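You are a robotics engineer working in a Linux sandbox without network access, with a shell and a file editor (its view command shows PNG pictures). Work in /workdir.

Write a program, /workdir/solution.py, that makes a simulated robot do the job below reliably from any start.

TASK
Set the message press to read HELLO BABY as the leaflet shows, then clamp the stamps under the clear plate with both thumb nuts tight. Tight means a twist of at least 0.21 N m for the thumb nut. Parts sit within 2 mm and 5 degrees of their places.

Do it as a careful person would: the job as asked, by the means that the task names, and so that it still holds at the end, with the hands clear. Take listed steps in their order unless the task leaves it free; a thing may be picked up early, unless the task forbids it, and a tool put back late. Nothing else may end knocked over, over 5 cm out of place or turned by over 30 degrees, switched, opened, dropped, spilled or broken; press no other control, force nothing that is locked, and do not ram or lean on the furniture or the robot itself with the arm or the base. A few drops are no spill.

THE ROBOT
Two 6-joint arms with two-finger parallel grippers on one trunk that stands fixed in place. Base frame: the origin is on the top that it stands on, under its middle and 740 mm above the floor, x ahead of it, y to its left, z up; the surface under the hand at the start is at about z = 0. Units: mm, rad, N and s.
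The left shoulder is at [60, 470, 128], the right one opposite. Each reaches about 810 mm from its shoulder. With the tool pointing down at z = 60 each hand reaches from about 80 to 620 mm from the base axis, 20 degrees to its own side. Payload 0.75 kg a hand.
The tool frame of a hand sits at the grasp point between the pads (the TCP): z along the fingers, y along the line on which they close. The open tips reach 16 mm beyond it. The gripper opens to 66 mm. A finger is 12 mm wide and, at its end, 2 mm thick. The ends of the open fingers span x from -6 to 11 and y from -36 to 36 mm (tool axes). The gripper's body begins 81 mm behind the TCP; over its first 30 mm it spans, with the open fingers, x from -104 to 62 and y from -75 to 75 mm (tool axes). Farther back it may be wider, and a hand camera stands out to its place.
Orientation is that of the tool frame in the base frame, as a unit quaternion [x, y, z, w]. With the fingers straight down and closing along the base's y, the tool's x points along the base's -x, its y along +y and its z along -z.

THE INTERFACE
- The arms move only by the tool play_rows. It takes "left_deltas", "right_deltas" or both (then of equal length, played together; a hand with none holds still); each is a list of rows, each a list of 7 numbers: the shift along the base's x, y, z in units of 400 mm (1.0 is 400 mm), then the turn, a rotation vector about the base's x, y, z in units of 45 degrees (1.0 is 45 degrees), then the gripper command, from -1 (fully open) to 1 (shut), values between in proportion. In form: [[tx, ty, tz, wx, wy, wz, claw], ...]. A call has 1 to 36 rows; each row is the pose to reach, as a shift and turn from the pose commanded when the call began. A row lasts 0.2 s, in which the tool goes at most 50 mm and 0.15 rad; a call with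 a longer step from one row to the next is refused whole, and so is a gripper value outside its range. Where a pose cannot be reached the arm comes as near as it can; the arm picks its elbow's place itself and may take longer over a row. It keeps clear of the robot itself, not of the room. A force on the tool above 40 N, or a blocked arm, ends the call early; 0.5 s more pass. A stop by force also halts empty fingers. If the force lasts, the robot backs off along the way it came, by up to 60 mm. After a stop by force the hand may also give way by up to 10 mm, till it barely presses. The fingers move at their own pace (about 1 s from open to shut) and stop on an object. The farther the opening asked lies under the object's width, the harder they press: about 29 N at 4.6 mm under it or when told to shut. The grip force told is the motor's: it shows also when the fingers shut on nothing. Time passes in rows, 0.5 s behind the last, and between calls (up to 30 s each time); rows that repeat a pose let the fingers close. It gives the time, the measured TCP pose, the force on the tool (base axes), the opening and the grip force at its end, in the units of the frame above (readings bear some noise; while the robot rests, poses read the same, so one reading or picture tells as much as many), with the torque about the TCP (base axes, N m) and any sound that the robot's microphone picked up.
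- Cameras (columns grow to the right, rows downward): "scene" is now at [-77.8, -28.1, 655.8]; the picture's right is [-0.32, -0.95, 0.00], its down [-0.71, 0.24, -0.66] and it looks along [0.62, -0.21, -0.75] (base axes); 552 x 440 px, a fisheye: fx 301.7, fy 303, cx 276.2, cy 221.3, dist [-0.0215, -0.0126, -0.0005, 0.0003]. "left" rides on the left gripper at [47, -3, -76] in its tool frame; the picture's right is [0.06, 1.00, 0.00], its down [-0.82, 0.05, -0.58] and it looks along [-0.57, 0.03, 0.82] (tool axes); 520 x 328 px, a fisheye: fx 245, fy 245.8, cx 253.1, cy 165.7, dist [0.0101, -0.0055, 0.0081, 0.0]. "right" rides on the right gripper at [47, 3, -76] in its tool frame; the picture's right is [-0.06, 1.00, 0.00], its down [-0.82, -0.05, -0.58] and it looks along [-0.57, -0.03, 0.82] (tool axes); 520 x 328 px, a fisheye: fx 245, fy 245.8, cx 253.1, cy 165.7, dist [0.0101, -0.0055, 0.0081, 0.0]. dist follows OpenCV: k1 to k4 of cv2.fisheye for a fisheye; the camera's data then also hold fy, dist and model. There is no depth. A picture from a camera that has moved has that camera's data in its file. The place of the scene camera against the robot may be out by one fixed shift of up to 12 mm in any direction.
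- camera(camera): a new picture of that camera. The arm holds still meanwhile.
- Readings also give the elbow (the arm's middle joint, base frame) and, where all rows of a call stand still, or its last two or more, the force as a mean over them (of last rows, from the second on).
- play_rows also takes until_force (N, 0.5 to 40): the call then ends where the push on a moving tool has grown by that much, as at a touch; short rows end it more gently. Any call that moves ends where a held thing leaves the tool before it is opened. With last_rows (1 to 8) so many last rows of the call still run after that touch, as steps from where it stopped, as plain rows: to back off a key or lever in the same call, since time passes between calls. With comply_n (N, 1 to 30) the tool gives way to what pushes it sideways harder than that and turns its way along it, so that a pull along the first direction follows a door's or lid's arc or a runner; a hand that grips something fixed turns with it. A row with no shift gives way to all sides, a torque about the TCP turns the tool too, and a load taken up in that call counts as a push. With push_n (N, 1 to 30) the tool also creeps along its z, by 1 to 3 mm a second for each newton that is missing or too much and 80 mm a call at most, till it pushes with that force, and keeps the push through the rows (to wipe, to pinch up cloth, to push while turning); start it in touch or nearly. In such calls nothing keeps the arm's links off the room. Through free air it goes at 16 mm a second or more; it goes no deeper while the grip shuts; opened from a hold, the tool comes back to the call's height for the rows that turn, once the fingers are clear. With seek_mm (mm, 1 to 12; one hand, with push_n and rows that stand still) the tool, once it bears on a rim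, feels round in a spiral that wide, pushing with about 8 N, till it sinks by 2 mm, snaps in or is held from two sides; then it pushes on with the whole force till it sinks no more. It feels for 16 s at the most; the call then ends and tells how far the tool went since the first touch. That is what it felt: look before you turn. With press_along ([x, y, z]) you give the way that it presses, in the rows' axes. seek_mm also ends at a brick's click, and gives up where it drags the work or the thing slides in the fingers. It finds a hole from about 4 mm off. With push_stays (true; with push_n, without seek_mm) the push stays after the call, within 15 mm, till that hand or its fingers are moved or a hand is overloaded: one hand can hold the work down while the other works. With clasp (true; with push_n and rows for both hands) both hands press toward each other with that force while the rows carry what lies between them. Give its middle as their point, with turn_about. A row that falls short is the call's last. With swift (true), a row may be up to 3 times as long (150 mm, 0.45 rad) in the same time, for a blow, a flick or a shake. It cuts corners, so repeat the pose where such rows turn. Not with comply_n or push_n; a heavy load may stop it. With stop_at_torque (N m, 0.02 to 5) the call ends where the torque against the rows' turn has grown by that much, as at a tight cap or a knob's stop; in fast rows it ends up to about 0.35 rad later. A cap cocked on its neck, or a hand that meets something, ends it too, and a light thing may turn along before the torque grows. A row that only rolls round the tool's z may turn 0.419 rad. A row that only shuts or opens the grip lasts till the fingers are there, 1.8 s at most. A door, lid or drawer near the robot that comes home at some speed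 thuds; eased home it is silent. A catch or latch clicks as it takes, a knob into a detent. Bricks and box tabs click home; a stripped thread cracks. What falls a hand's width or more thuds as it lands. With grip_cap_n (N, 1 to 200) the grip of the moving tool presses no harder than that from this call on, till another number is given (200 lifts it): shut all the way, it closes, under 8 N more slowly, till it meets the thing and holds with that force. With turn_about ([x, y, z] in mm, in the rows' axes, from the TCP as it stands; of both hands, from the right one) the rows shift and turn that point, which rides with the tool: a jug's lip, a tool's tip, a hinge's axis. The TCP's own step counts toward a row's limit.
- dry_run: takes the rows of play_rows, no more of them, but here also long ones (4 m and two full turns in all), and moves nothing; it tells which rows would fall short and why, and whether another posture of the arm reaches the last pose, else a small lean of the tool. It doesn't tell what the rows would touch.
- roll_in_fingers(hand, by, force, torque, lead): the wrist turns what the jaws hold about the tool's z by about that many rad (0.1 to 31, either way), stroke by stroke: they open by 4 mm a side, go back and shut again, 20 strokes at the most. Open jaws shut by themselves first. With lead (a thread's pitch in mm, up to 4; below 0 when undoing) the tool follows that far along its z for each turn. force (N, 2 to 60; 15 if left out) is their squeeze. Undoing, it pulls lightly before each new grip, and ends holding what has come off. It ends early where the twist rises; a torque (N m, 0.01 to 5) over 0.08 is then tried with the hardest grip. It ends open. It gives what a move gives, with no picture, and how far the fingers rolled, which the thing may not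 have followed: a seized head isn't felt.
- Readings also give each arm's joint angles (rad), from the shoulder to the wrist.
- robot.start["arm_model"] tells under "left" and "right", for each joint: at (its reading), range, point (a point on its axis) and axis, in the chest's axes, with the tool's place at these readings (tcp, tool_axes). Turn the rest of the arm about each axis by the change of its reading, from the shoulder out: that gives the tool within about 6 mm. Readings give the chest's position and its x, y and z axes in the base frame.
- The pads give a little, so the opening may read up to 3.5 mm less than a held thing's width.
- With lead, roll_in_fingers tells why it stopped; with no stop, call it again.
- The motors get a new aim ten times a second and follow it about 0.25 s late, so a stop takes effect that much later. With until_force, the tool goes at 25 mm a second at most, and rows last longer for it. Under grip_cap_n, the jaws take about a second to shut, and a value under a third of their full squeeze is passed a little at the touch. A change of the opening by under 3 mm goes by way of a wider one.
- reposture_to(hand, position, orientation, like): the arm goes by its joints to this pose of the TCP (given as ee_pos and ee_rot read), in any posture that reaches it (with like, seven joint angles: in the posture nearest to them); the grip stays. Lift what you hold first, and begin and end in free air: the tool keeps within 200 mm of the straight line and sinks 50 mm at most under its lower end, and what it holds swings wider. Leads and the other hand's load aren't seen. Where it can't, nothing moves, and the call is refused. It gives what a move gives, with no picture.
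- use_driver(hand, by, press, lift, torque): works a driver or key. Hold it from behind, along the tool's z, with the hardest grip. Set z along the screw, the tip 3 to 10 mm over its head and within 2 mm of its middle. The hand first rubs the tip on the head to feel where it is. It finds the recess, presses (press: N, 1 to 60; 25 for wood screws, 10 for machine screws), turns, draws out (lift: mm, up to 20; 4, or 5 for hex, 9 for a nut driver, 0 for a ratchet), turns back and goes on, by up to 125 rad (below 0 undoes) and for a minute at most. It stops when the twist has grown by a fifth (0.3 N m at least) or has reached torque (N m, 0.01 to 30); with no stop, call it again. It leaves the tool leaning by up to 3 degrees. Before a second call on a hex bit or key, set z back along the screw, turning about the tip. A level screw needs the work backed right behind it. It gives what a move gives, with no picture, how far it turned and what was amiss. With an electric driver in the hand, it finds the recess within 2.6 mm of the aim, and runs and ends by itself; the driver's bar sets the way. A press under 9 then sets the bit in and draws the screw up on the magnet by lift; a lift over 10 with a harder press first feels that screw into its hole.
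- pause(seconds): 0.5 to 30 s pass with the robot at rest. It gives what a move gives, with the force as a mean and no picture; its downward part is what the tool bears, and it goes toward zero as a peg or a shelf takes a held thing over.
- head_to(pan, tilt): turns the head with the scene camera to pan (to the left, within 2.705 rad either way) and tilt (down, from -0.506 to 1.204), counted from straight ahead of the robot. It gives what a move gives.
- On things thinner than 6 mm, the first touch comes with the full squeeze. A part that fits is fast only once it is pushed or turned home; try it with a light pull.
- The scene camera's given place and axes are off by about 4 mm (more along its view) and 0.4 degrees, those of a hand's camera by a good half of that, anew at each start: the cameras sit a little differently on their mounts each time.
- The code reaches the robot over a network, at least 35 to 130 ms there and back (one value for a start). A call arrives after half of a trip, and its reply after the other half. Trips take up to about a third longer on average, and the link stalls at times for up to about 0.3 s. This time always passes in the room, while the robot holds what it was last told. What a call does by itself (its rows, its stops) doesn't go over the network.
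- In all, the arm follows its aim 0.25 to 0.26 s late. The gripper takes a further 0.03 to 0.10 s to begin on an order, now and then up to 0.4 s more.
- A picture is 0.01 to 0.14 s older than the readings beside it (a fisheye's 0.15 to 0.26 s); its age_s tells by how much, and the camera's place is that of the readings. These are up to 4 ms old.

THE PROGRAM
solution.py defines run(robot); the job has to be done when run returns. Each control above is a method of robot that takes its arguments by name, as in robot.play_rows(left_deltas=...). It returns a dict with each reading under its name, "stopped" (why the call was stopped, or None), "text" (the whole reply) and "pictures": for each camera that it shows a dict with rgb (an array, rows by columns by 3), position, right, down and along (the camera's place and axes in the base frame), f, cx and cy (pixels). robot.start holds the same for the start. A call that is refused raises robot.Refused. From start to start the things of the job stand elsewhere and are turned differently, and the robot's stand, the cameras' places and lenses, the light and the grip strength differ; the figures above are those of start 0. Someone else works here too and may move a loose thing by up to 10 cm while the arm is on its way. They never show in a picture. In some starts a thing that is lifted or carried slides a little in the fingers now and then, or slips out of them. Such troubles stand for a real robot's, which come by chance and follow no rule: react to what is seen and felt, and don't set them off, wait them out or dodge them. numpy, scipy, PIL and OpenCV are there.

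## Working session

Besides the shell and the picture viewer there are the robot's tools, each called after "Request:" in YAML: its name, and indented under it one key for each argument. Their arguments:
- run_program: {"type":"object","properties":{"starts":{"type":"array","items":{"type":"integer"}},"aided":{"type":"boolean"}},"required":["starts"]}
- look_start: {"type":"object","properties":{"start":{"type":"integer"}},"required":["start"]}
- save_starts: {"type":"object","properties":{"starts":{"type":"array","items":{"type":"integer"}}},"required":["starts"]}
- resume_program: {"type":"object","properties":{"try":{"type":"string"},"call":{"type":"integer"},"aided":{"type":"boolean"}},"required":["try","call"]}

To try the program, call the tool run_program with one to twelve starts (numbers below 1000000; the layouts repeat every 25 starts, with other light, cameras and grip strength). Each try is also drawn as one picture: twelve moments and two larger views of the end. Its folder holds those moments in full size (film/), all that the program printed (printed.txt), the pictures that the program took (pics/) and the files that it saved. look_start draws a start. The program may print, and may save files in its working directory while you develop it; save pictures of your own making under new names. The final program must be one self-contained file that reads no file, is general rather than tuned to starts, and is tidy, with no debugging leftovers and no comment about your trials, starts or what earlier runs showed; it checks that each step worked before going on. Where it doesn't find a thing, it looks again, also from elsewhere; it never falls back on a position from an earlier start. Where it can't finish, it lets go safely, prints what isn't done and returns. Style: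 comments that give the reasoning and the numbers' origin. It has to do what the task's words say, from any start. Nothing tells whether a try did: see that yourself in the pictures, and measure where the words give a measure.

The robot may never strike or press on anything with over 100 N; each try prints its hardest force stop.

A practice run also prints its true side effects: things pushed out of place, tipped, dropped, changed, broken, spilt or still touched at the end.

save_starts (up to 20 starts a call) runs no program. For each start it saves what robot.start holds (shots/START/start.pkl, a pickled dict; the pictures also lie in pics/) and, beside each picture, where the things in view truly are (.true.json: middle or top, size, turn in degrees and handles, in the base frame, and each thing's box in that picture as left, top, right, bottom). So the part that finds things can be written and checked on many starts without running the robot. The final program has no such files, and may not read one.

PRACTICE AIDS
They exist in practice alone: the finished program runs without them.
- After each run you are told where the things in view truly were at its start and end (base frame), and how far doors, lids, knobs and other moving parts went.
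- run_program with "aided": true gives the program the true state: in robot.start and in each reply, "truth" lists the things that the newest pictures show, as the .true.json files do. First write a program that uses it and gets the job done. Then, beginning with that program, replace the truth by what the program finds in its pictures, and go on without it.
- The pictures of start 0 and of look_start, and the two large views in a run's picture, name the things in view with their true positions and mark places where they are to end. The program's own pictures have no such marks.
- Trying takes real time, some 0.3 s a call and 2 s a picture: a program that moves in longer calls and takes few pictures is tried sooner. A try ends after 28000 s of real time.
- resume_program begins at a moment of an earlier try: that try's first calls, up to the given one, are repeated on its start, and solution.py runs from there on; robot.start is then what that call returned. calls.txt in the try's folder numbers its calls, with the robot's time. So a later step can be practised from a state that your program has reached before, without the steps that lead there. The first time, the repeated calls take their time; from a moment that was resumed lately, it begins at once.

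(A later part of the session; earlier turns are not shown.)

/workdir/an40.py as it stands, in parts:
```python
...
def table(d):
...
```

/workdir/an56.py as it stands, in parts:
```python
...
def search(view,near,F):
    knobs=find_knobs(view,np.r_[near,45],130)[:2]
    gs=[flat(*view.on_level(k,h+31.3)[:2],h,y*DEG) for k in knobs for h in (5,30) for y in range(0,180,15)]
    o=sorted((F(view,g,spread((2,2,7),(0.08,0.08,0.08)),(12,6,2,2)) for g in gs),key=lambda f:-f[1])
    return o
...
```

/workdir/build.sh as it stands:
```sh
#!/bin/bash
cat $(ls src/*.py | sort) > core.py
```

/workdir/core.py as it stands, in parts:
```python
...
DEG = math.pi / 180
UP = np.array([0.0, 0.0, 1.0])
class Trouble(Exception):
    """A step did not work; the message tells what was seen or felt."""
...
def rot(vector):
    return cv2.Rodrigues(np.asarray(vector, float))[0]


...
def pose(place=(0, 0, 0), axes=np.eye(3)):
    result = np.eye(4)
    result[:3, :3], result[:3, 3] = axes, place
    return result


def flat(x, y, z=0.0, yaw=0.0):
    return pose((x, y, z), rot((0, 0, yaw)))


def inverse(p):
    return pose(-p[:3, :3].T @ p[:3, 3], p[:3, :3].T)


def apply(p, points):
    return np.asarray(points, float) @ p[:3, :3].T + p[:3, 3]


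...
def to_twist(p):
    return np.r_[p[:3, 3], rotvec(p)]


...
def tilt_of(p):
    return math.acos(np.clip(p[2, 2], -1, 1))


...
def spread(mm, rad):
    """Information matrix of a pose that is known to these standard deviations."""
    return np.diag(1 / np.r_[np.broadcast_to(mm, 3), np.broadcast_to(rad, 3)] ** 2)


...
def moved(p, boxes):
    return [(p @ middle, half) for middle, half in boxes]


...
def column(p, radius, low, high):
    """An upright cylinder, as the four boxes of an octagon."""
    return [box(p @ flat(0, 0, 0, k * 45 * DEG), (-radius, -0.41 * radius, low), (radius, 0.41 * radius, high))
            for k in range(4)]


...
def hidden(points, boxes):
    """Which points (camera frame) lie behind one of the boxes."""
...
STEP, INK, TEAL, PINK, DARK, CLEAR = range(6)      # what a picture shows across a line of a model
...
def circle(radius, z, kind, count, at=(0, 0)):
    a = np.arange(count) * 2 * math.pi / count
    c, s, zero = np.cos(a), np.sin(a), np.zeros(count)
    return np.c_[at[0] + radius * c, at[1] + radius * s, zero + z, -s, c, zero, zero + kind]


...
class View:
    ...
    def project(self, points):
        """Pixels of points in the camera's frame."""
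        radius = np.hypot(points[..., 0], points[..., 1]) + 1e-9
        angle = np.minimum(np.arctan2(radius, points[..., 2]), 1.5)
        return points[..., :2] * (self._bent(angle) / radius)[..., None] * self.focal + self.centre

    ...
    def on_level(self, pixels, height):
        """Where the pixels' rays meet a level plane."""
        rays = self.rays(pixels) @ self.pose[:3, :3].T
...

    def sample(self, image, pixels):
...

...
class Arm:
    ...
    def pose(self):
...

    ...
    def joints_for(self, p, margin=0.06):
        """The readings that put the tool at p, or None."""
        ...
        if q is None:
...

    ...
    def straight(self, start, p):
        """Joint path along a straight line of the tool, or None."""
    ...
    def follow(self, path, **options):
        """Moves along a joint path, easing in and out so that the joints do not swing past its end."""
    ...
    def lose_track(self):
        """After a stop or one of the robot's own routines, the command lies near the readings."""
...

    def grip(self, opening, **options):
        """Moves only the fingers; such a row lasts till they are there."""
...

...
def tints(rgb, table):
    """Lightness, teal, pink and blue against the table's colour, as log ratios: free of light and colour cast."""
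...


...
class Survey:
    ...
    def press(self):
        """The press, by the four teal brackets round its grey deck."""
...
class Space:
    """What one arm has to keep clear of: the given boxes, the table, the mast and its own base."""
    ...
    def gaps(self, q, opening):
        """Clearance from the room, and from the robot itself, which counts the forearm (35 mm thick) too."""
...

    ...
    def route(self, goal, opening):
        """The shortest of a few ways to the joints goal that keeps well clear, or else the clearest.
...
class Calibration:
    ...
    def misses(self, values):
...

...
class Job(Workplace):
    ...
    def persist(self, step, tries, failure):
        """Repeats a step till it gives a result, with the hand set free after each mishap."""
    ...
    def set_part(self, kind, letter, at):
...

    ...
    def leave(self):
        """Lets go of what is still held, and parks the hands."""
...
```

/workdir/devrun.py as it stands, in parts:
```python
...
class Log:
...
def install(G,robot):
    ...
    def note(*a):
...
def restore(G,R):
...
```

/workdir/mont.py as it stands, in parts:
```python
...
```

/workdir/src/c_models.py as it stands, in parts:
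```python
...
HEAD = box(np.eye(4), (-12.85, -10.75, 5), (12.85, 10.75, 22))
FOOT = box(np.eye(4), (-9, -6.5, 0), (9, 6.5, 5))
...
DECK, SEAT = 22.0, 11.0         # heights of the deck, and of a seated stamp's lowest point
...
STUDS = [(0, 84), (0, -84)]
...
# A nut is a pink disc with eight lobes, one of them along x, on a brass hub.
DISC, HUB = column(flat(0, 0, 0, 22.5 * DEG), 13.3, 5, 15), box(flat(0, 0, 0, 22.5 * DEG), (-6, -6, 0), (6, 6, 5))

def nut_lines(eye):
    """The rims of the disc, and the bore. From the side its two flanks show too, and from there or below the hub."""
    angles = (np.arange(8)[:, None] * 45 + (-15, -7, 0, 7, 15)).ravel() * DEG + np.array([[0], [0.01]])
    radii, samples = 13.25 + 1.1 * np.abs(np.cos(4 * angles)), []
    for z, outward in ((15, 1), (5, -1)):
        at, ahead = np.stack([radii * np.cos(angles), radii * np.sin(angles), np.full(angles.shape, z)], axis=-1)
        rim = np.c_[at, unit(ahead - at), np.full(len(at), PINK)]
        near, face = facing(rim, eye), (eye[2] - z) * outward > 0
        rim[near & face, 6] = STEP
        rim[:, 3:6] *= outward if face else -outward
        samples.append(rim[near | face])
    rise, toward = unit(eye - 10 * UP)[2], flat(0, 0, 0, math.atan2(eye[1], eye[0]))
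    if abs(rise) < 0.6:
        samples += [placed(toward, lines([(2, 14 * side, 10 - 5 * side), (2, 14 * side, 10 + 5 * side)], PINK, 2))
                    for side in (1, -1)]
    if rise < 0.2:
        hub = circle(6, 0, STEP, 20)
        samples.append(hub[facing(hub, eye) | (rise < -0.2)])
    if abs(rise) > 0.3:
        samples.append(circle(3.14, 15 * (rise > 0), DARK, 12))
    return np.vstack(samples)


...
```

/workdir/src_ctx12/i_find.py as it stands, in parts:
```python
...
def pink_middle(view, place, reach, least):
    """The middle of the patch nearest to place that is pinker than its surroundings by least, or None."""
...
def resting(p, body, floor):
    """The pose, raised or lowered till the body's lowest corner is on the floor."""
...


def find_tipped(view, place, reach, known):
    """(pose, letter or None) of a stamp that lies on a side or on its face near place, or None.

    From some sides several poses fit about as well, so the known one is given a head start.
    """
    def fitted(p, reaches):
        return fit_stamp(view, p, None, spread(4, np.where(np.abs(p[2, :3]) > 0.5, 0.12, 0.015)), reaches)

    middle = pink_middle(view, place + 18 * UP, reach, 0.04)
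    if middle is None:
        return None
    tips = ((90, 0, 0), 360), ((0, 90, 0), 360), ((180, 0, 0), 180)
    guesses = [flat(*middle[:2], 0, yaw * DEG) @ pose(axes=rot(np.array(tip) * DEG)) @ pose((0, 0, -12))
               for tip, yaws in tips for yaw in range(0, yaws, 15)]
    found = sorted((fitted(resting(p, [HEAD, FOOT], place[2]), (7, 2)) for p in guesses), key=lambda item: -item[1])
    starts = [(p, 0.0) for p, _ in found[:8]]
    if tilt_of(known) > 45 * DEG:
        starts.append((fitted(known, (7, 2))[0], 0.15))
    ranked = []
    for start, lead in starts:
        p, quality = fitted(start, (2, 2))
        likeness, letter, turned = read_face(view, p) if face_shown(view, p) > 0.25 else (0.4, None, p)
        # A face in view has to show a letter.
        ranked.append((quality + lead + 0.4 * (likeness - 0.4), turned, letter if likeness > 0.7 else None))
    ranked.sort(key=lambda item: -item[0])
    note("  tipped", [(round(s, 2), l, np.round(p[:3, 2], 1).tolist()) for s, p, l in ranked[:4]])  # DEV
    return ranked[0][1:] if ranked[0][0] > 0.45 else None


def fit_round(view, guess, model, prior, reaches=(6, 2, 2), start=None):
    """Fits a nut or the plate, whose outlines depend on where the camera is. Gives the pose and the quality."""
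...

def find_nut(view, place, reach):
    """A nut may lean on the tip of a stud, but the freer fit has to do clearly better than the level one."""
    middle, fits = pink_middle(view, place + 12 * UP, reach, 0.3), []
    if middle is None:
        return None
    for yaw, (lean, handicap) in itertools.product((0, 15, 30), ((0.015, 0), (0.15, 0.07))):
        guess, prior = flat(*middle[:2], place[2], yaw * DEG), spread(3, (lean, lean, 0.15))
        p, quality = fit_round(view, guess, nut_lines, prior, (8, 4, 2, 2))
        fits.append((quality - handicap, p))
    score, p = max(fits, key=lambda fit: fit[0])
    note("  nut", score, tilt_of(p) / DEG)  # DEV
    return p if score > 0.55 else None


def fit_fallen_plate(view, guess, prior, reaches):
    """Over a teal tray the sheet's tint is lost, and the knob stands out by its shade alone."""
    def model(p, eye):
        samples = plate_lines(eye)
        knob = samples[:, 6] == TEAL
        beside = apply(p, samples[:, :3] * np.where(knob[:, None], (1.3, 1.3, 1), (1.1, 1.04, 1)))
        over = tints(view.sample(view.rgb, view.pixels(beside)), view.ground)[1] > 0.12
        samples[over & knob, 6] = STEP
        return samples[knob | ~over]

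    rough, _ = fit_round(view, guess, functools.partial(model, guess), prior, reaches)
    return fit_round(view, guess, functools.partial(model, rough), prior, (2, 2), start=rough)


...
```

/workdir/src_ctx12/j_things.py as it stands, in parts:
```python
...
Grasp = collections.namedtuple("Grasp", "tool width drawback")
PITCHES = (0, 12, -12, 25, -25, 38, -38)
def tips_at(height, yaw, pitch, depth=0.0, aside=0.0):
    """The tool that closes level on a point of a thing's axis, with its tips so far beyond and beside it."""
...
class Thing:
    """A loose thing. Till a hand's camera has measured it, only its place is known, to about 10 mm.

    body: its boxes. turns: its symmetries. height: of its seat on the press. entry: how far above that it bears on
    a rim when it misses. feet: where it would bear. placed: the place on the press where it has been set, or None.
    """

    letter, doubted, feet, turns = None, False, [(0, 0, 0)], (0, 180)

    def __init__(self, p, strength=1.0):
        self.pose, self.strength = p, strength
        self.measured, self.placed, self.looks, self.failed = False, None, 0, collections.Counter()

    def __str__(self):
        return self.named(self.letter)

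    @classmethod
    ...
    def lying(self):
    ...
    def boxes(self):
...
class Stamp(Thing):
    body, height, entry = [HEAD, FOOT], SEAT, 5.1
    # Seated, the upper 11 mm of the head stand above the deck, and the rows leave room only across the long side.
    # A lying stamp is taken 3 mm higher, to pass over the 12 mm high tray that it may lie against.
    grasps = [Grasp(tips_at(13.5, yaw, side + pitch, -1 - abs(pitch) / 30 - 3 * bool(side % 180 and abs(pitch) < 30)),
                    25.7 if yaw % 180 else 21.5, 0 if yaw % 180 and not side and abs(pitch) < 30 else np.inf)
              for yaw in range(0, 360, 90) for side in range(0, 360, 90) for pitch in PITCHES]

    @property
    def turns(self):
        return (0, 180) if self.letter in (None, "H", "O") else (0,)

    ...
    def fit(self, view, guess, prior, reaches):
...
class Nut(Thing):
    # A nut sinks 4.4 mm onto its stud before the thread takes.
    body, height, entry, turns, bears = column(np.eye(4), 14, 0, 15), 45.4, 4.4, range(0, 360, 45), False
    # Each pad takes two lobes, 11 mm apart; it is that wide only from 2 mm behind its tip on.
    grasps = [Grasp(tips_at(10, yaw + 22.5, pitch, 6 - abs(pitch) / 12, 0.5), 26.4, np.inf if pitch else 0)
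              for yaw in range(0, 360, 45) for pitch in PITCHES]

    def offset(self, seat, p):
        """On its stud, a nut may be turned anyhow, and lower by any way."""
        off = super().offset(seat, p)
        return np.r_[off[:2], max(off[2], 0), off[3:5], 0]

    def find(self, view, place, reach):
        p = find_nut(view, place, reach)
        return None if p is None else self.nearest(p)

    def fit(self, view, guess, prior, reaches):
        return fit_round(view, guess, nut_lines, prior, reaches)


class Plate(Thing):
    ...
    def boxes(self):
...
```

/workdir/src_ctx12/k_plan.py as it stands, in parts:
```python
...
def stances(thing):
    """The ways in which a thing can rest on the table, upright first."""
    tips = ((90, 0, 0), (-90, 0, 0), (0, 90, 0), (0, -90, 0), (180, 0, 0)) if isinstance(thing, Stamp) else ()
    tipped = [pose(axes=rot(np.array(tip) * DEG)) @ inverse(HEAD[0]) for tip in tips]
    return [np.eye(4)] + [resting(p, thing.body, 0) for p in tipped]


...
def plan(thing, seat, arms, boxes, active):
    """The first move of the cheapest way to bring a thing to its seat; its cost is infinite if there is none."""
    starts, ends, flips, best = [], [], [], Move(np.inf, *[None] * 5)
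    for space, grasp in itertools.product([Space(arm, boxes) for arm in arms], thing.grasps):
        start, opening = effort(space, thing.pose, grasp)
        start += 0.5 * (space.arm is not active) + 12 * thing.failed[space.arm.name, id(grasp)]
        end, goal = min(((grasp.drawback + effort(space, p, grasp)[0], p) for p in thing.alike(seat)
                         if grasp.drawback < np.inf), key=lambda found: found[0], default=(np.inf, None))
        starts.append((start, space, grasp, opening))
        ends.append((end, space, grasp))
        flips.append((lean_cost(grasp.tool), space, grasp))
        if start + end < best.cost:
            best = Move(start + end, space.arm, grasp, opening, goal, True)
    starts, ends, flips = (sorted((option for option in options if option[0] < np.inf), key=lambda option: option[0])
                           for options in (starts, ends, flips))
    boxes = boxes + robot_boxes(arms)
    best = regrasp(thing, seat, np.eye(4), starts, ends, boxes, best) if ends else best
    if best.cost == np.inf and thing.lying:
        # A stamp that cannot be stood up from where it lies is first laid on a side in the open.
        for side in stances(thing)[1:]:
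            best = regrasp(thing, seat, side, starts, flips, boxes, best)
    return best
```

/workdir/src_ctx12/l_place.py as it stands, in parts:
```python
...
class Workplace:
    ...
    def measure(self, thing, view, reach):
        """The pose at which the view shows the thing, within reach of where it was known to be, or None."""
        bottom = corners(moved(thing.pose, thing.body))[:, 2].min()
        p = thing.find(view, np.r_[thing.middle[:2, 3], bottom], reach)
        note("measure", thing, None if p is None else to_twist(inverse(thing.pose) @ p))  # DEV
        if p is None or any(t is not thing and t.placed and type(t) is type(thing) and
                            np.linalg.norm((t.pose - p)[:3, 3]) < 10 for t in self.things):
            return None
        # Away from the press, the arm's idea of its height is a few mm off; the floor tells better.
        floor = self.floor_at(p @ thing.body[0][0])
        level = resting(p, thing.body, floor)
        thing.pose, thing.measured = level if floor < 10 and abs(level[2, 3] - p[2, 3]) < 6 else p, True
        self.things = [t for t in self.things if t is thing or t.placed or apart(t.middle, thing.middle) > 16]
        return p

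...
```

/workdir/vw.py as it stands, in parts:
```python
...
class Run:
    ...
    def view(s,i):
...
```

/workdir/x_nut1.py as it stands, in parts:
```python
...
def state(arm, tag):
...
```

View /workdir/v/a.png

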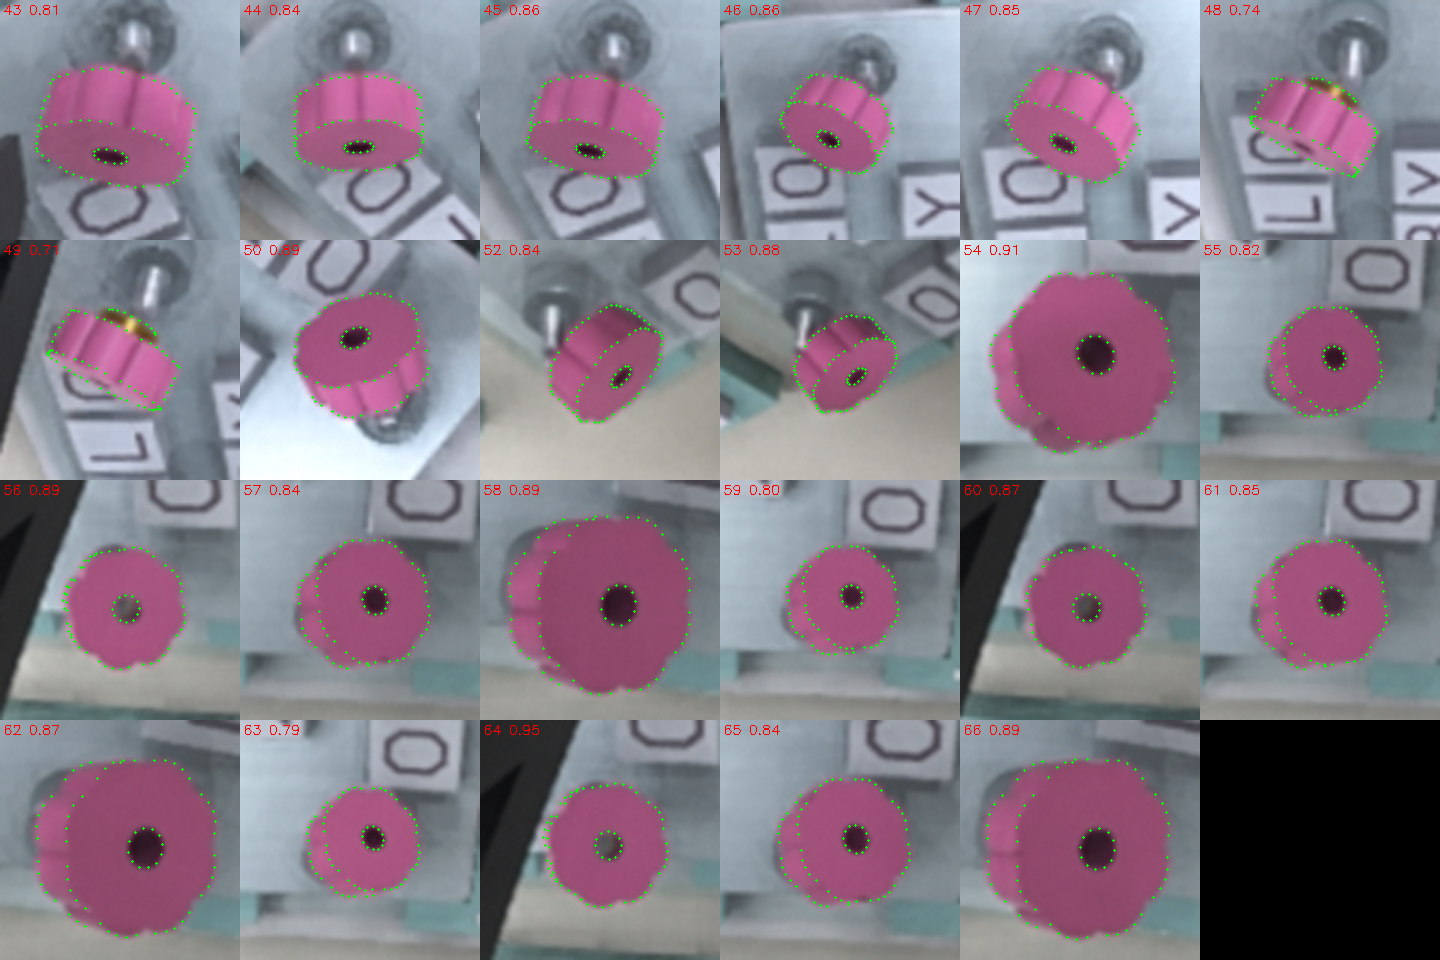

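```bash
cd /workdir; python - <<'E'
def sub(p,a,b):
    s=open(p).read();assert s.count(a)==1,(p,a,s.count(a));open(p,'w').write(s.replace(a,b))
sub('src/c_models.py','(-6, -6, 0), (6, 6, 5))','(-7, -7, 0), (7, 7, 5))')
sub('src/c_models.py','circle(6, 0, STEP, 20)','circle(7, 0, STEP, 20)')
p='src/i_find.py';s=open(p).read()
a=s.index('def find_nut(');b=s.index('def fit_fallen_plate')
s=s[:a]+'''def brass_shown(view, p):
    """How much of a nut's hub, were it at p, the picture shows in yellow; the disc alone looks alike either way up."""
    points = apply(inverse(view.pose) @ p, circle(5, 1.5, STEP, 16)[:, :3])
    yellow = tints(view.sample(view.rgb, view.project(points)), view.ground)[3] < -0.5
    return np.mean(yellow & ~hidden(points, moved(inverse(view.pose) @ p, DISC)))


def find_nut(view, place, reach):
    """A nut that has fallen may lie anyhow, but such a free fit has to do clearly better than a level one."""
    def fitted(tip, yaw, lean, handicap):
        guess = lying(flat(*middle[:2], place[2], yaw * DEG), (0, tip, 0), DISC + [HUB])
        p, quality = fit_round(view, guess, nut_lines, spread(3, (lean, lean, 0.15)), (8, 4, 2, 2))
        if lean > 0.1:
            p, quality = fit_round(view, p, nut_lines, spread(2, 0.1), (2, 2))
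        return quality + 0.3 * brass_shown(view, p) - handicap, p

    middle = pink_middle(view, place + 12 * UP, reach, 0.3)
    if middle is None:
        return None
    fits = [fitted(tip, yaw + 22.5, 0.015, 0) for tip in (0, 180) for yaw in (0, 15, 30)]
    if max(score for score, _ in fits) < 0.75:
        fits += [fitted(tip, yaw, 0.15, 0.07) for tip in (10, 40, 90, 140) for yaw in range(0, 360, 20)]
    score, p = max(fits, key=lambda fit: fit[0])
    note("  nut", score, tilt_of(p) / DEG, len(fits))  # DEV
    return p if score > 0.6 else None


'''+s[b:]
open(p,'w').write(s)
sub(p,'''def find_tipped(view''','''def lying(spot, tip, body):
    """The pose of a body that is tipped by these degrees, and rests on the spot with its middle above it."""
    return resting(spot @ pose(axes=rot(np.array(tip) * DEG)) @ inverse(body[0][0]), body, spot[2, 3])


def find_tipped(view''')
sub(p,'''    guesses = [flat(*middle[:2], 0, yaw * DEG) @ pose(axes=rot(np.array(tip) * DEG)) @ pose((0, 0, -12))
               for tip, yaws in tips for yaw in range(0, yaws, 15)]
    found = sorted((fitted(resting(p, [HEAD, FOOT], place[2]), (7, 2)) for p in guesses), key=lambda item: -item[1])
''','''    guesses = [flat(*middle[:2], 0, yaw * DEG) @ pose(axes=rot(np.array(tip) * DEG)) @ pose((0, 0, -12))
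               for tip, yaws in tips for yaw in range(0, yaws, 15)]
    found = sorted((fitted(resting(p, [HEAD, FOOT], place[2]), (7, 2)) for p in guesses), key=lambda item: -item[1])
''')
p='src/j_things.py'
sub(p,'''    body: its boxes. turns: its symmetries. height: of its seat on the press. entry: how far above that it bears on
    a rim when it misses. feet: where it would bear. placed: the place on the press where it has been set, or None.
    """

    letter, doubted, feet, turns = None, False, [(0, 0, 0)], (0, 180)
''','''    body: its boxes. turns: its symmetries. tips: the other ways in which it can lie. height: of its seat on the
    press. entry: how far above that it bears on a rim when it misses. feet: where it would bear. placed: the place on
    the press where it has been set, or None.
    """

    letter, doubted, feet, turns, tips = None, False, [(0, 0, 0)], (0, 180), ()
''')
sub(p,'''    body, height, entry = [HEAD, FOOT], SEAT, 5.1
''','''    body, height, entry = [HEAD, FOOT], SEAT, 5.1
    tips = (90, 0, 0), (-90, 0, 0), (0, 90, 0), (0, -90, 0), (180, 0, 0)
''')
sub(p,'''    body, height, entry, turns, bears = column(np.eye(4), 14, 0, 15), 45.4, 4.4, range(0, 360, 45), False
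    # Each pad takes two lobes, 11 mm apart; it is that wide only from 2 mm behind its tip on.
    grasps = [Grasp(tips_at(10, yaw + 22.5, pitch, 6 - abs(pitch) / 12, 0.5), 26.4, np.inf if pitch else 0)
              for yaw in range(0, 360, 45) for pitch in PITCHES]
''','''    body, height, entry, turns, bears = DISC + [HUB], 45.4, 4.4, range(0, 360, 45), False
    tips = (0, 90, 0), (0, 180, 0)
    # Each pad takes two lobes, 11 mm apart; it is that wide only from 2 mm behind its tip on.
    # From below the tips go less deep, as the disc of an upturned nut lies right on the table.
    grasps = [Grasp(tips_at(10, yaw + 22.5, side + pitch, depth - abs(pitch) / 12, 0.5), 26.4,
                    np.inf if side or pitch else 0)
              for yaw in range(0, 360, 45) for side, depth in ((0, 6), (90, 7), (180, 3), (270, 7))
              for pitch in PITCHES]
''')
p='src/k_plan.py'
sub(p,'''    tips = ((90, 0, 0), (-90, 0, 0), (0, 90, 0), (0, -90, 0), (180, 0, 0)) if isinstance(thing, Stamp) else ()
    tipped = [pose(axes=rot(np.array(tip) * DEG)) @ inverse(HEAD[0]) for tip in tips]
    return [np.eye(4)] + [resting(p, thing.body, 0) for p in tipped]
''','''    return [np.eye(4)] + [lying(np.eye(4), tip, thing.body) for tip in thing.tips]
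''')
sub(p,"# A stamp that cannot be stood up","# A thing that cannot be stood up")
sub('src/l_place.py','''np.linalg.norm((t.pose - p)[:3, 3]) < 10 for t in self.things):''','''np.linalg.norm((t.middle - p @ thing.body[0][0])[:3, 3]) < 10 for t in self.things):''')
E
./build.sh; cat > an71.py <<'E'
from vw import *
import time,re,glob
log=[]
core.note=lambda *a:log.append(a)
R=Run('038_start141')
for i in range(43,67):
    v=R.view(i);log.clear();t=time.time()
    p=find_nut(v,np.array([194.,-7,39]),14)
    print(i,round(time.time()-t,1),[np.round(x,2) for x in log[0][1:]] if log else None,None if p is None else ((p@DISC[0][0])[:3,3],p[:3,2],brass_shown(v,p)))
E
python an71.py; grep -n "measure nut\|seated? nut\|regrip" runs/028_start141/notes.txt | head -20; cat devrun.py; cat mk.sh x_main.py
```

```text
43 1.6 [np.float64(0.75), np.float64(42.3), np.int64(78)] (array([195.45,  -7.68,  54.53]), array([0.45, 0.5 , 0.74]), np.float64(0.0))
44 1.6 [np.float64(0.78), np.float64(41.49), np.int64(78)] (array([194.44,  -8.24,  54.13]), array([0.44, 0.5 , 0.75]), np.float64(0.0))
45 1.6 [np.float64(0.79), np.float64(41.25), np.int64(78)] (array([195.19,  -8.14,  54.93]), array([0.44, 0.49, 0.75]), np.float64(0.0))
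46 1.6 [np.float64(0.79), np.float64(40.96), np.int64(78)] (array([195.94,  -7.84,  54.31]), array([0.45, 0.48, 0.76]), np.float64(0.0))
47 1.6 [np.float64(0.78), np.float64(41.28), np.int64(78)] (array([196.1 ,  -8.31,  54.94]), array([0.45, 0.49, 0.75]), np.float64(0.0))
48 1.7 [np.float64(0.76), np.float64(40.25), np.int64(78)] (array([195.51,  -9.8 ,  55.32]), array([0.43, 0.49, 0.76]), np.float64(0.3125))
49 1.7 [np.float64(0.79), np.float64(41.95), np.int64(78)] (array([195.85,  -9.03,  52.73]), array([0.43, 0.51, 0.74]), np.float64(0.625))
50 1.4 [np.float64(0.82), np.float64(41.08), np.int64(78)] (array([196.52,  -6.43,  55.11]), array([0.43, 0.49, 0.75]), np.float64(0.0))
51 1.4 [np.float64(0.31), np.float64(19.27), np.int64(78)] None
52 1.7 [np.float64(0.77), np.float64(41.14), np.int64(78)] (array([193.7 ,  -5.09,  52.47]), array([0.44, 0.49, 0.75]), np.float64(0.0))
53 1.4 [np.float64(0.81), np.float64(40.43), np.int64(78)] (array([193.74,  -4.43,  52.46]), array([0.44, 0.48, 0.76]), np.float64(0.0))
54 1.7 [np.float64(0.84), np.float64(40.31), np.int64(78)] (array([194.09,  -6.31,  53.13]), array([0.43, 0.48, 0.76]), np.float64(0.0))
55 1.8 [np.float64(0.75), np.float64(38.34), np.int64(78)] (array([194.36,  -5.58,  52.58]), array([0.43, 0.45, 0.78]), np.float64(0.0))
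56 1.7 [np.float64(0.82), np.float64(41.07), np.int64(78)] (array([194.93,  -5.97,  52.52]), array([0.37, 0.54, 0.75]), np.float64(0.0))
57 1.8 [np.float64(0.77), np.float64(40.35), np.int64(78)] (array([194.18,  -5.98,  52.99]), array([0.44, 0.48, 0.76]), np.float64(0.0))
58 1.7 [np.float64(0.82), np.float64(40.82), np.int64(78)] (array([193.7 ,  -5.7 ,  52.55]), array([0.45, 0.48, 0.76]), np.float64(0.0))
59 1.6 [np.float64(0.73), np.float64(39.3), np.int64(78)] (array([193.66,  -6.15,  52.19]), array([0.43, 0.46, 0.77]), np.float64(0.0))
60 1.7 [np.float64(0.8), np.float64(35.51), np.int64(78)] (array([195.51,  -6.6 ,  51.31]), array([0.19, 0.55, 0.81]), np.float64(0.0))
61 1.5 [np.float64(0.78), np.float64(40.03), np.int64(78)] (array([193.86,  -6.14,  53.46]), array([0.44, 0.47, 0.77]), np.float64(0.0))
62 1.7 [np.float64(0.8), np.float64(40.48), np.int64(78)] (array([194.63,  -5.84,  52.9 ]), array([0.45, 0.47, 0.76]), np.float64(0.0))
63 1.6 [np.float64(0.72), np.float64(41.31), np.int64(78)] (array([194.03,  -5.54,  54.11]), array([0.43, 0.5 , 0.75]), np.float64(0.0))
64 1.4 [np.float64(0.88), np.float64(40.95), np.int64(78)] (array([194.88,  -6.73,  51.45]), array([0.41, 0.51, 0.76]), np.float64(0.0))
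65 1.4 [np.float64(0.77), np.float64(40.53), np.int64(78)] (array([194.26,  -6.01,  53.06]), array([0.44, 0.48, 0.76]), np.float64(0.0))
66 1.3 [np.float64(0.82), np.float64(40.6), np.int64(78)] (array([193.22,  -5.74,  53.74]), array([0.45, 0.47, 0.76]), np.float64(0.0))
25:[c35 v14 t74] measure nut [  6.5   -0.24   1.7   -1.88   5.4  -36.42]
29:[c39 v16 t81] measure nut [ 9.83 -0.62  1.27 10.62 -5.42 87.56]
299:[c308 v97 t493] measure nut None
303:[c310 v98 t495] measure nut None
314:[c318 v101 t541] measure nut [-1.33 -1.02  0.81  1.59 -8.31  8.69]
324:[c335 v104 t592] measure nut [-2.12 -0.98  0.41 -1.21 -7.85 11.65]
340:[c352 v109 t615] seated? nut [ 0.07 -0.19  0.    6.53 -4.6   0.  ]
343:[c356 v110 t628] measure nut [ 0.15  1.21  0.78  8.41 -4.75  2.33]
346:[c360 v110 t634] regrip [ 0.05 83.71 44.72] 0.35 10.24 25.2 -2.57 -0.46
349:[c365 v111 t646] measure nut [ 0.94 -0.84 -2.65 -2.64  4.42 30.82]
352:[c369 v111 t652] regrip [ 0.08 83.51 44.03] 0.65 12.07 25.1 -2.6 -0.99
355:[c374 v112 t665] measure nut [ 0.63 -0.26 -0.73 -0.37 -0.56  4.07]
358:[c378 v112 t670] regrip [ 0.17 83.61 43.33] 0.54 12.18 25.1 -2.61 -0.93
361:[c383 v113 t683] measure nut [-0.24 -0.37 -0.5  -2.03 -0.26 -4.95]
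364:[c387 v113 t689] regrip [ 0.11 83.58 42.51] 0.73 11.87 25.3 -2.6 -0.09
367:[c392 v114 t704] measure nut [-1.06  0.09 -0.31  0.5  -0.93  0.59]
370:[c396 v114 t709] regrip [ 0.18 83.73 41.53] 0.71 11.83 25.2 -2.6 -1.19
373:[c401 v115 t724] measure nut [ 0.07  0.27 -1.72  1.6   0.35  6.05]
376:[c405 v115 t729] regrip [ 0.5  83.89 40.11] 0.36 12.2 25.4 -2.61 -0.08
391:[c422 v116 t762] measure nut [ 0.39 -1.13 -0.58 -1.14 -1.71 29.42]
"""dev: logging wrappers; the lines marked DEV in src are dropped from the final file"""
import os; os.environ['OMP_NUM_THREADS']=os.environ['OPENBLAS_NUM_THREADS']='1'
import sys,pickle,traceback,time,numpy as np
np.set_printoptions(linewidth=220,suppress=True,precision=2)
class Log:
    def __init__(s,robot): s._r=robot; s.start=robot.start; s.Refused=robot.Refused; s.log=[('start',{},robot.start)]; s.views=[]; s.t=0
    def __getattr__(s,n):
        f=getattr(s._r,n)
        def g(**k):
            r=f(**k); s.log.append((n,k,r)); s.t=r.get('t',s.t); return r
        return g
def install(G,robot):
    R=Log(robot);out=open('notes.txt','w')
    def note(*a):
        a=[x*[1,1,1,1e3,1e3,1e3] if isinstance(x,np.ndarray) and x.shape==(6,) and np.abs(x[3:]).max()<1.6 else round(float(x),2) if isinstance(x,(float,np.floating)) else x for x in a]
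        print('[c%d v%d t%d]'%(len(R.log)-1,len(R.views)-1,R.t),*a,file=out,flush=True)
    G['note']=note
    look=G['Arm'].look
    def look2(s):
        v=look(s);R.views.append(dict(call=len(R.log)-1,arm=s.name,pose=v.pose,mount=s.mount,opening=s.opening,q=s.q,base=s.base,errors=s.errors));return v
    G['Arm'].look=look2
    def save(job=None):
        pickle.dump(R.log,open('log.pkl','wb'));pickle.dump(dict(views=R.views,press=getattr(job,'press',None),fixed=getattr(job,'fixed',None),**getattr(R,'extra_',{}) if 'extra_' in R.__dict__ else {}),open('views.pkl','wb'))
    return R,note,save

# checkpoints: the Job's state at a call, for resume_program (/workdir/resume.txt: "RUN call")
def _dump(job):
    def arm(a): return {k:v for k,v in a.__dict__.items() if k not in('robot','link','load')}|dict(load=job.things.index(a.load) if a.load in job.things else None)
    import collections
    d={k:v for k,v in job.__dict__.items() if k not in('robot','arms','things','active','prepare','take_inventory','set_message')}
    for k,v in d.items():
        if isinstance(v,list) and any(x is t for x in v for t in job.things): d[k]=('things',[job.things.index(x) for x in v])
    return dict(job=d,arms=[arm(a)|dict(reply={k:v for k,v in a.reply.items() if k!='pictures'}) for a in job.arms],things=[(type(t).__name__,dict(t.__dict__)|dict(failed=collections.Counter())) for t in job.things],active=None if job.active is None else job.arms.index(job.active))
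def checkpointer(G,R):
    C={}
    def checkpoint(job):
        C[len(R.log)-1+R.first]=pickle.loads(pickle.dumps(_dump(job)));pickle.dump(dict(C=C,start=R.origin),open('check.pkl','wb'));G['note']('checkpoint',len(R.log)-1+R.first)
    G['checkpoint']=checkpoint
def load(G,R,run,call):
    D=pickle.load(open(f'/workdir/runs/{run}/check.pkl','rb'));d=D['C'][call];R.start=D['start'];R.origin=D['start'];R.first=call
    job=G['Job'](R);job.things=[]
    for n,st in d['things']:
        t=G[n].__new__(G[n]);t.__dict__.update(st);job.things.append(t)
    job.__dict__.update({k:[job.things[i] for i in v[1]] if isinstance(v,tuple) and v[0]=='things' else v for k,v in d['job'].items()})
    for a,st in zip(job.arms,d['arms']):
        a.__dict__.update(st);a.load=None if a.load is None else job.things[a.load]
    job.active=None if d['active'] is None else job.arms[d['active']]
    return job
def restore(G,R):
    R.first=0;R.origin=R.start;checkpointer(G,R)
    if R.start.get('t',0)==0 and 'arm_model' in R.start and len(R.start.get('pictures',{}))==3: return None
    run,call=min((l.split() for l in open('/workdir/resume.txt') if l.strip()),key=lambda x:abs(max(a['reply']['t'] for a in pickle.load(open(f'/workdir/runs/{x[0]}/check.pkl','rb'))['C'][int(x[1])]['arms'])-R.start['t']));job=load(G,R,run,int(call));R.log[0]=('start',{},R.origin);return job
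#!/bin/bash
# dev build: solution.py = dev header + src + a main
cd /workdir; ./build.sh
( echo "import sys; sys.path.insert(0,'/workdir'); import devrun"; cat core.py ${1:-x_main.py} ) > solution.py
python -c "import ast;ast.parse(open('solution.py').read())"


def run(robot):
    R,_,save=devrun.install(globals(),robot);job=None
    try:
        job=devrun.restore(globals(),R)
        if job is None: job=Job(R)
        else: job.prepare=job.take_inventory=lambda:True
        try:
            job.work();print("DONE")
        except Unfinished as reason:
            print("not done:",reason)
        job.leave()
    finally: save(job)
```

```bash
cd /workdir; cat > an72.py <<'E'
from vw import *
import re,glob,time
log=[]
core.note=lambda *a:log.append(a)
def old(view,place,reach):
    middle=pink_middle(view,place+12*UP,reach,0.3)
    if middle is None: return None,0
    return max((fit_round(view,flat(*middle[:2],place[2],yaw*DEG),nut_lines,spread(3,(0.015,0.015,0.15)),(8,4,2,2)) for yaw in (0,15,30)),key=lambda f:f[1])
S=[]
for d in sorted(glob.glob('runs/02[568]_*'))[int(sys.argv[1])::2]:
    try: R=Run(d[5:])
    except Exception as e: continue
    vs=sorted({int(m[1]) for l in open(d+'/notes.txt') if (m:=re.search(r' v(\d+) t\d+\] (measure nut \[|seated\? nut)',l))})
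    for i in vs:
        v=R.view(i)
        pink=cv2.GaussianBlur(np.clip(tints(v.rgb,v.ground)[2],0,.8)*~v.covered,(0,0),7)
        yy,xx=np.indices(pink.shape);pink=pink*np.exp(-((xx-253)**2+(yy-140)**2)/2/150**2)
        r,c=np.unravel_index(pink.argmax(),pink.shape)
        (p0,q0),z=max(((old(v,np.r_[v.on_level(np.array([c,r],float),z+12)[:2],z],14),z) for z in (0,42)),key=lambda f:f[0][1])
        if p0 is None: print(d,i,'none');continue
        log.clear();p=find_nut(v,np.r_[p0[:2,3],z],14)
        off=None if p is None else to_twist(inverse(p0)@p)
        S.append(log[0][1])
        if p is None or log[0][3]>6 or np.abs(off[:3]).max()>1 or tilt_of(p)>4*DEG: print(d,i,z,round(q0,2),np.round(log[0][1:],2),off,flush=True)
print(len(S),np.percentile(S,[0,1,5,50]))
E
(timeout 550 python an72.py 0 > /tmp/a0.txt 2>&1 &  timeout 550 python an72.py 1 > /tmp/a1.txt 2>&1; wait); cat /tmp/a0.txt /tmp/a1.txt
```

```text
338 [0.81 0.83 0.85 0.91]
373 [0.78 0.8  0.84 0.89]
```

```bash
cd /workdir; cat > x_nutdrop.py <<'E'


def run(robot):
    """dev: no stamps; drops the nuts from a moving or a tilted hand, to practise the recovery"""
    R,_,save=devrun.install(globals(),robot);job=None
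    rng=np.random.default_rng();state=dict(n=0)
    travel=Space.travel
    def travel2(self,p,opening=None):
        arm=self.arm;t=arm.load
        if isinstance(t,Nut) and state['n']>0 and (goal:=arm.joints_for(p,0.02)) is not None:
            state['n']-=1
            leg=self.route(goal,arm.opening)[0];k=max(1,int(len(leg)*rng.uniform(0.3,0.9)));w=arm.opening
            mode=rng.choice(['moving','tilted','tilted'])
            if mode=='tilted':
                arm.follow([arm.q]+leg[:k])
                for _ in range(20):
                    a=rng.uniform(0,6.28);q=pose(arm.pose[:3,3]*(1,1,0)+(0,0,rng.uniform(90,130)),rot(np.array([math.cos(a),math.sin(a),0])*rng.uniform(35,65)*DEG)@arm.pose[:3,:3])
                    way=arm.straight(arm.q,q)
                    if way and min(min(self.gaps(x,w+12)) for x in way)>5: arm.follow([arm.q]+way);break
                arm.grip(w+12);arm.grip(w+12)
            else:
                arm.follow([arm.q]+leg[:max(1,k//2)])
                with contextlib.suppress(Trouble): arm.follow([arm.q]+leg[max(1,k//2)-1:],opening=w+12)
            note("DROPPED",t,arm.pose[:3,3],arm.reply.get('sound'));print("(dropped",t,mode,np.round(arm.pose[:3,3]),")")
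            arm.grip(0);arm.lose_track()
            raise Trouble("the arm was stopped: the held thing left")
        return travel(self,p,opening)
    Space.travel=travel2
    try:
        job=devrun.restore(globals(),R)
        try:
            if job is None:
                job=Job(R);job.persist(job.prepare,4,"press");job.persist(job.take_inventory,8,"things")
            job.set_part(Plate,None,(0,0))
            for at in STUDS:
                state['n']=0 if R.first else 1
                job.set_part(Nut,None,at);print("nut set",at)
            print("DONE")
        except Unfinished as reason:
            print("not done:",reason)
        job.leave()
    finally: save(job)
E
./mk.sh x_nutdrop.py
```

```text
(no output)
```

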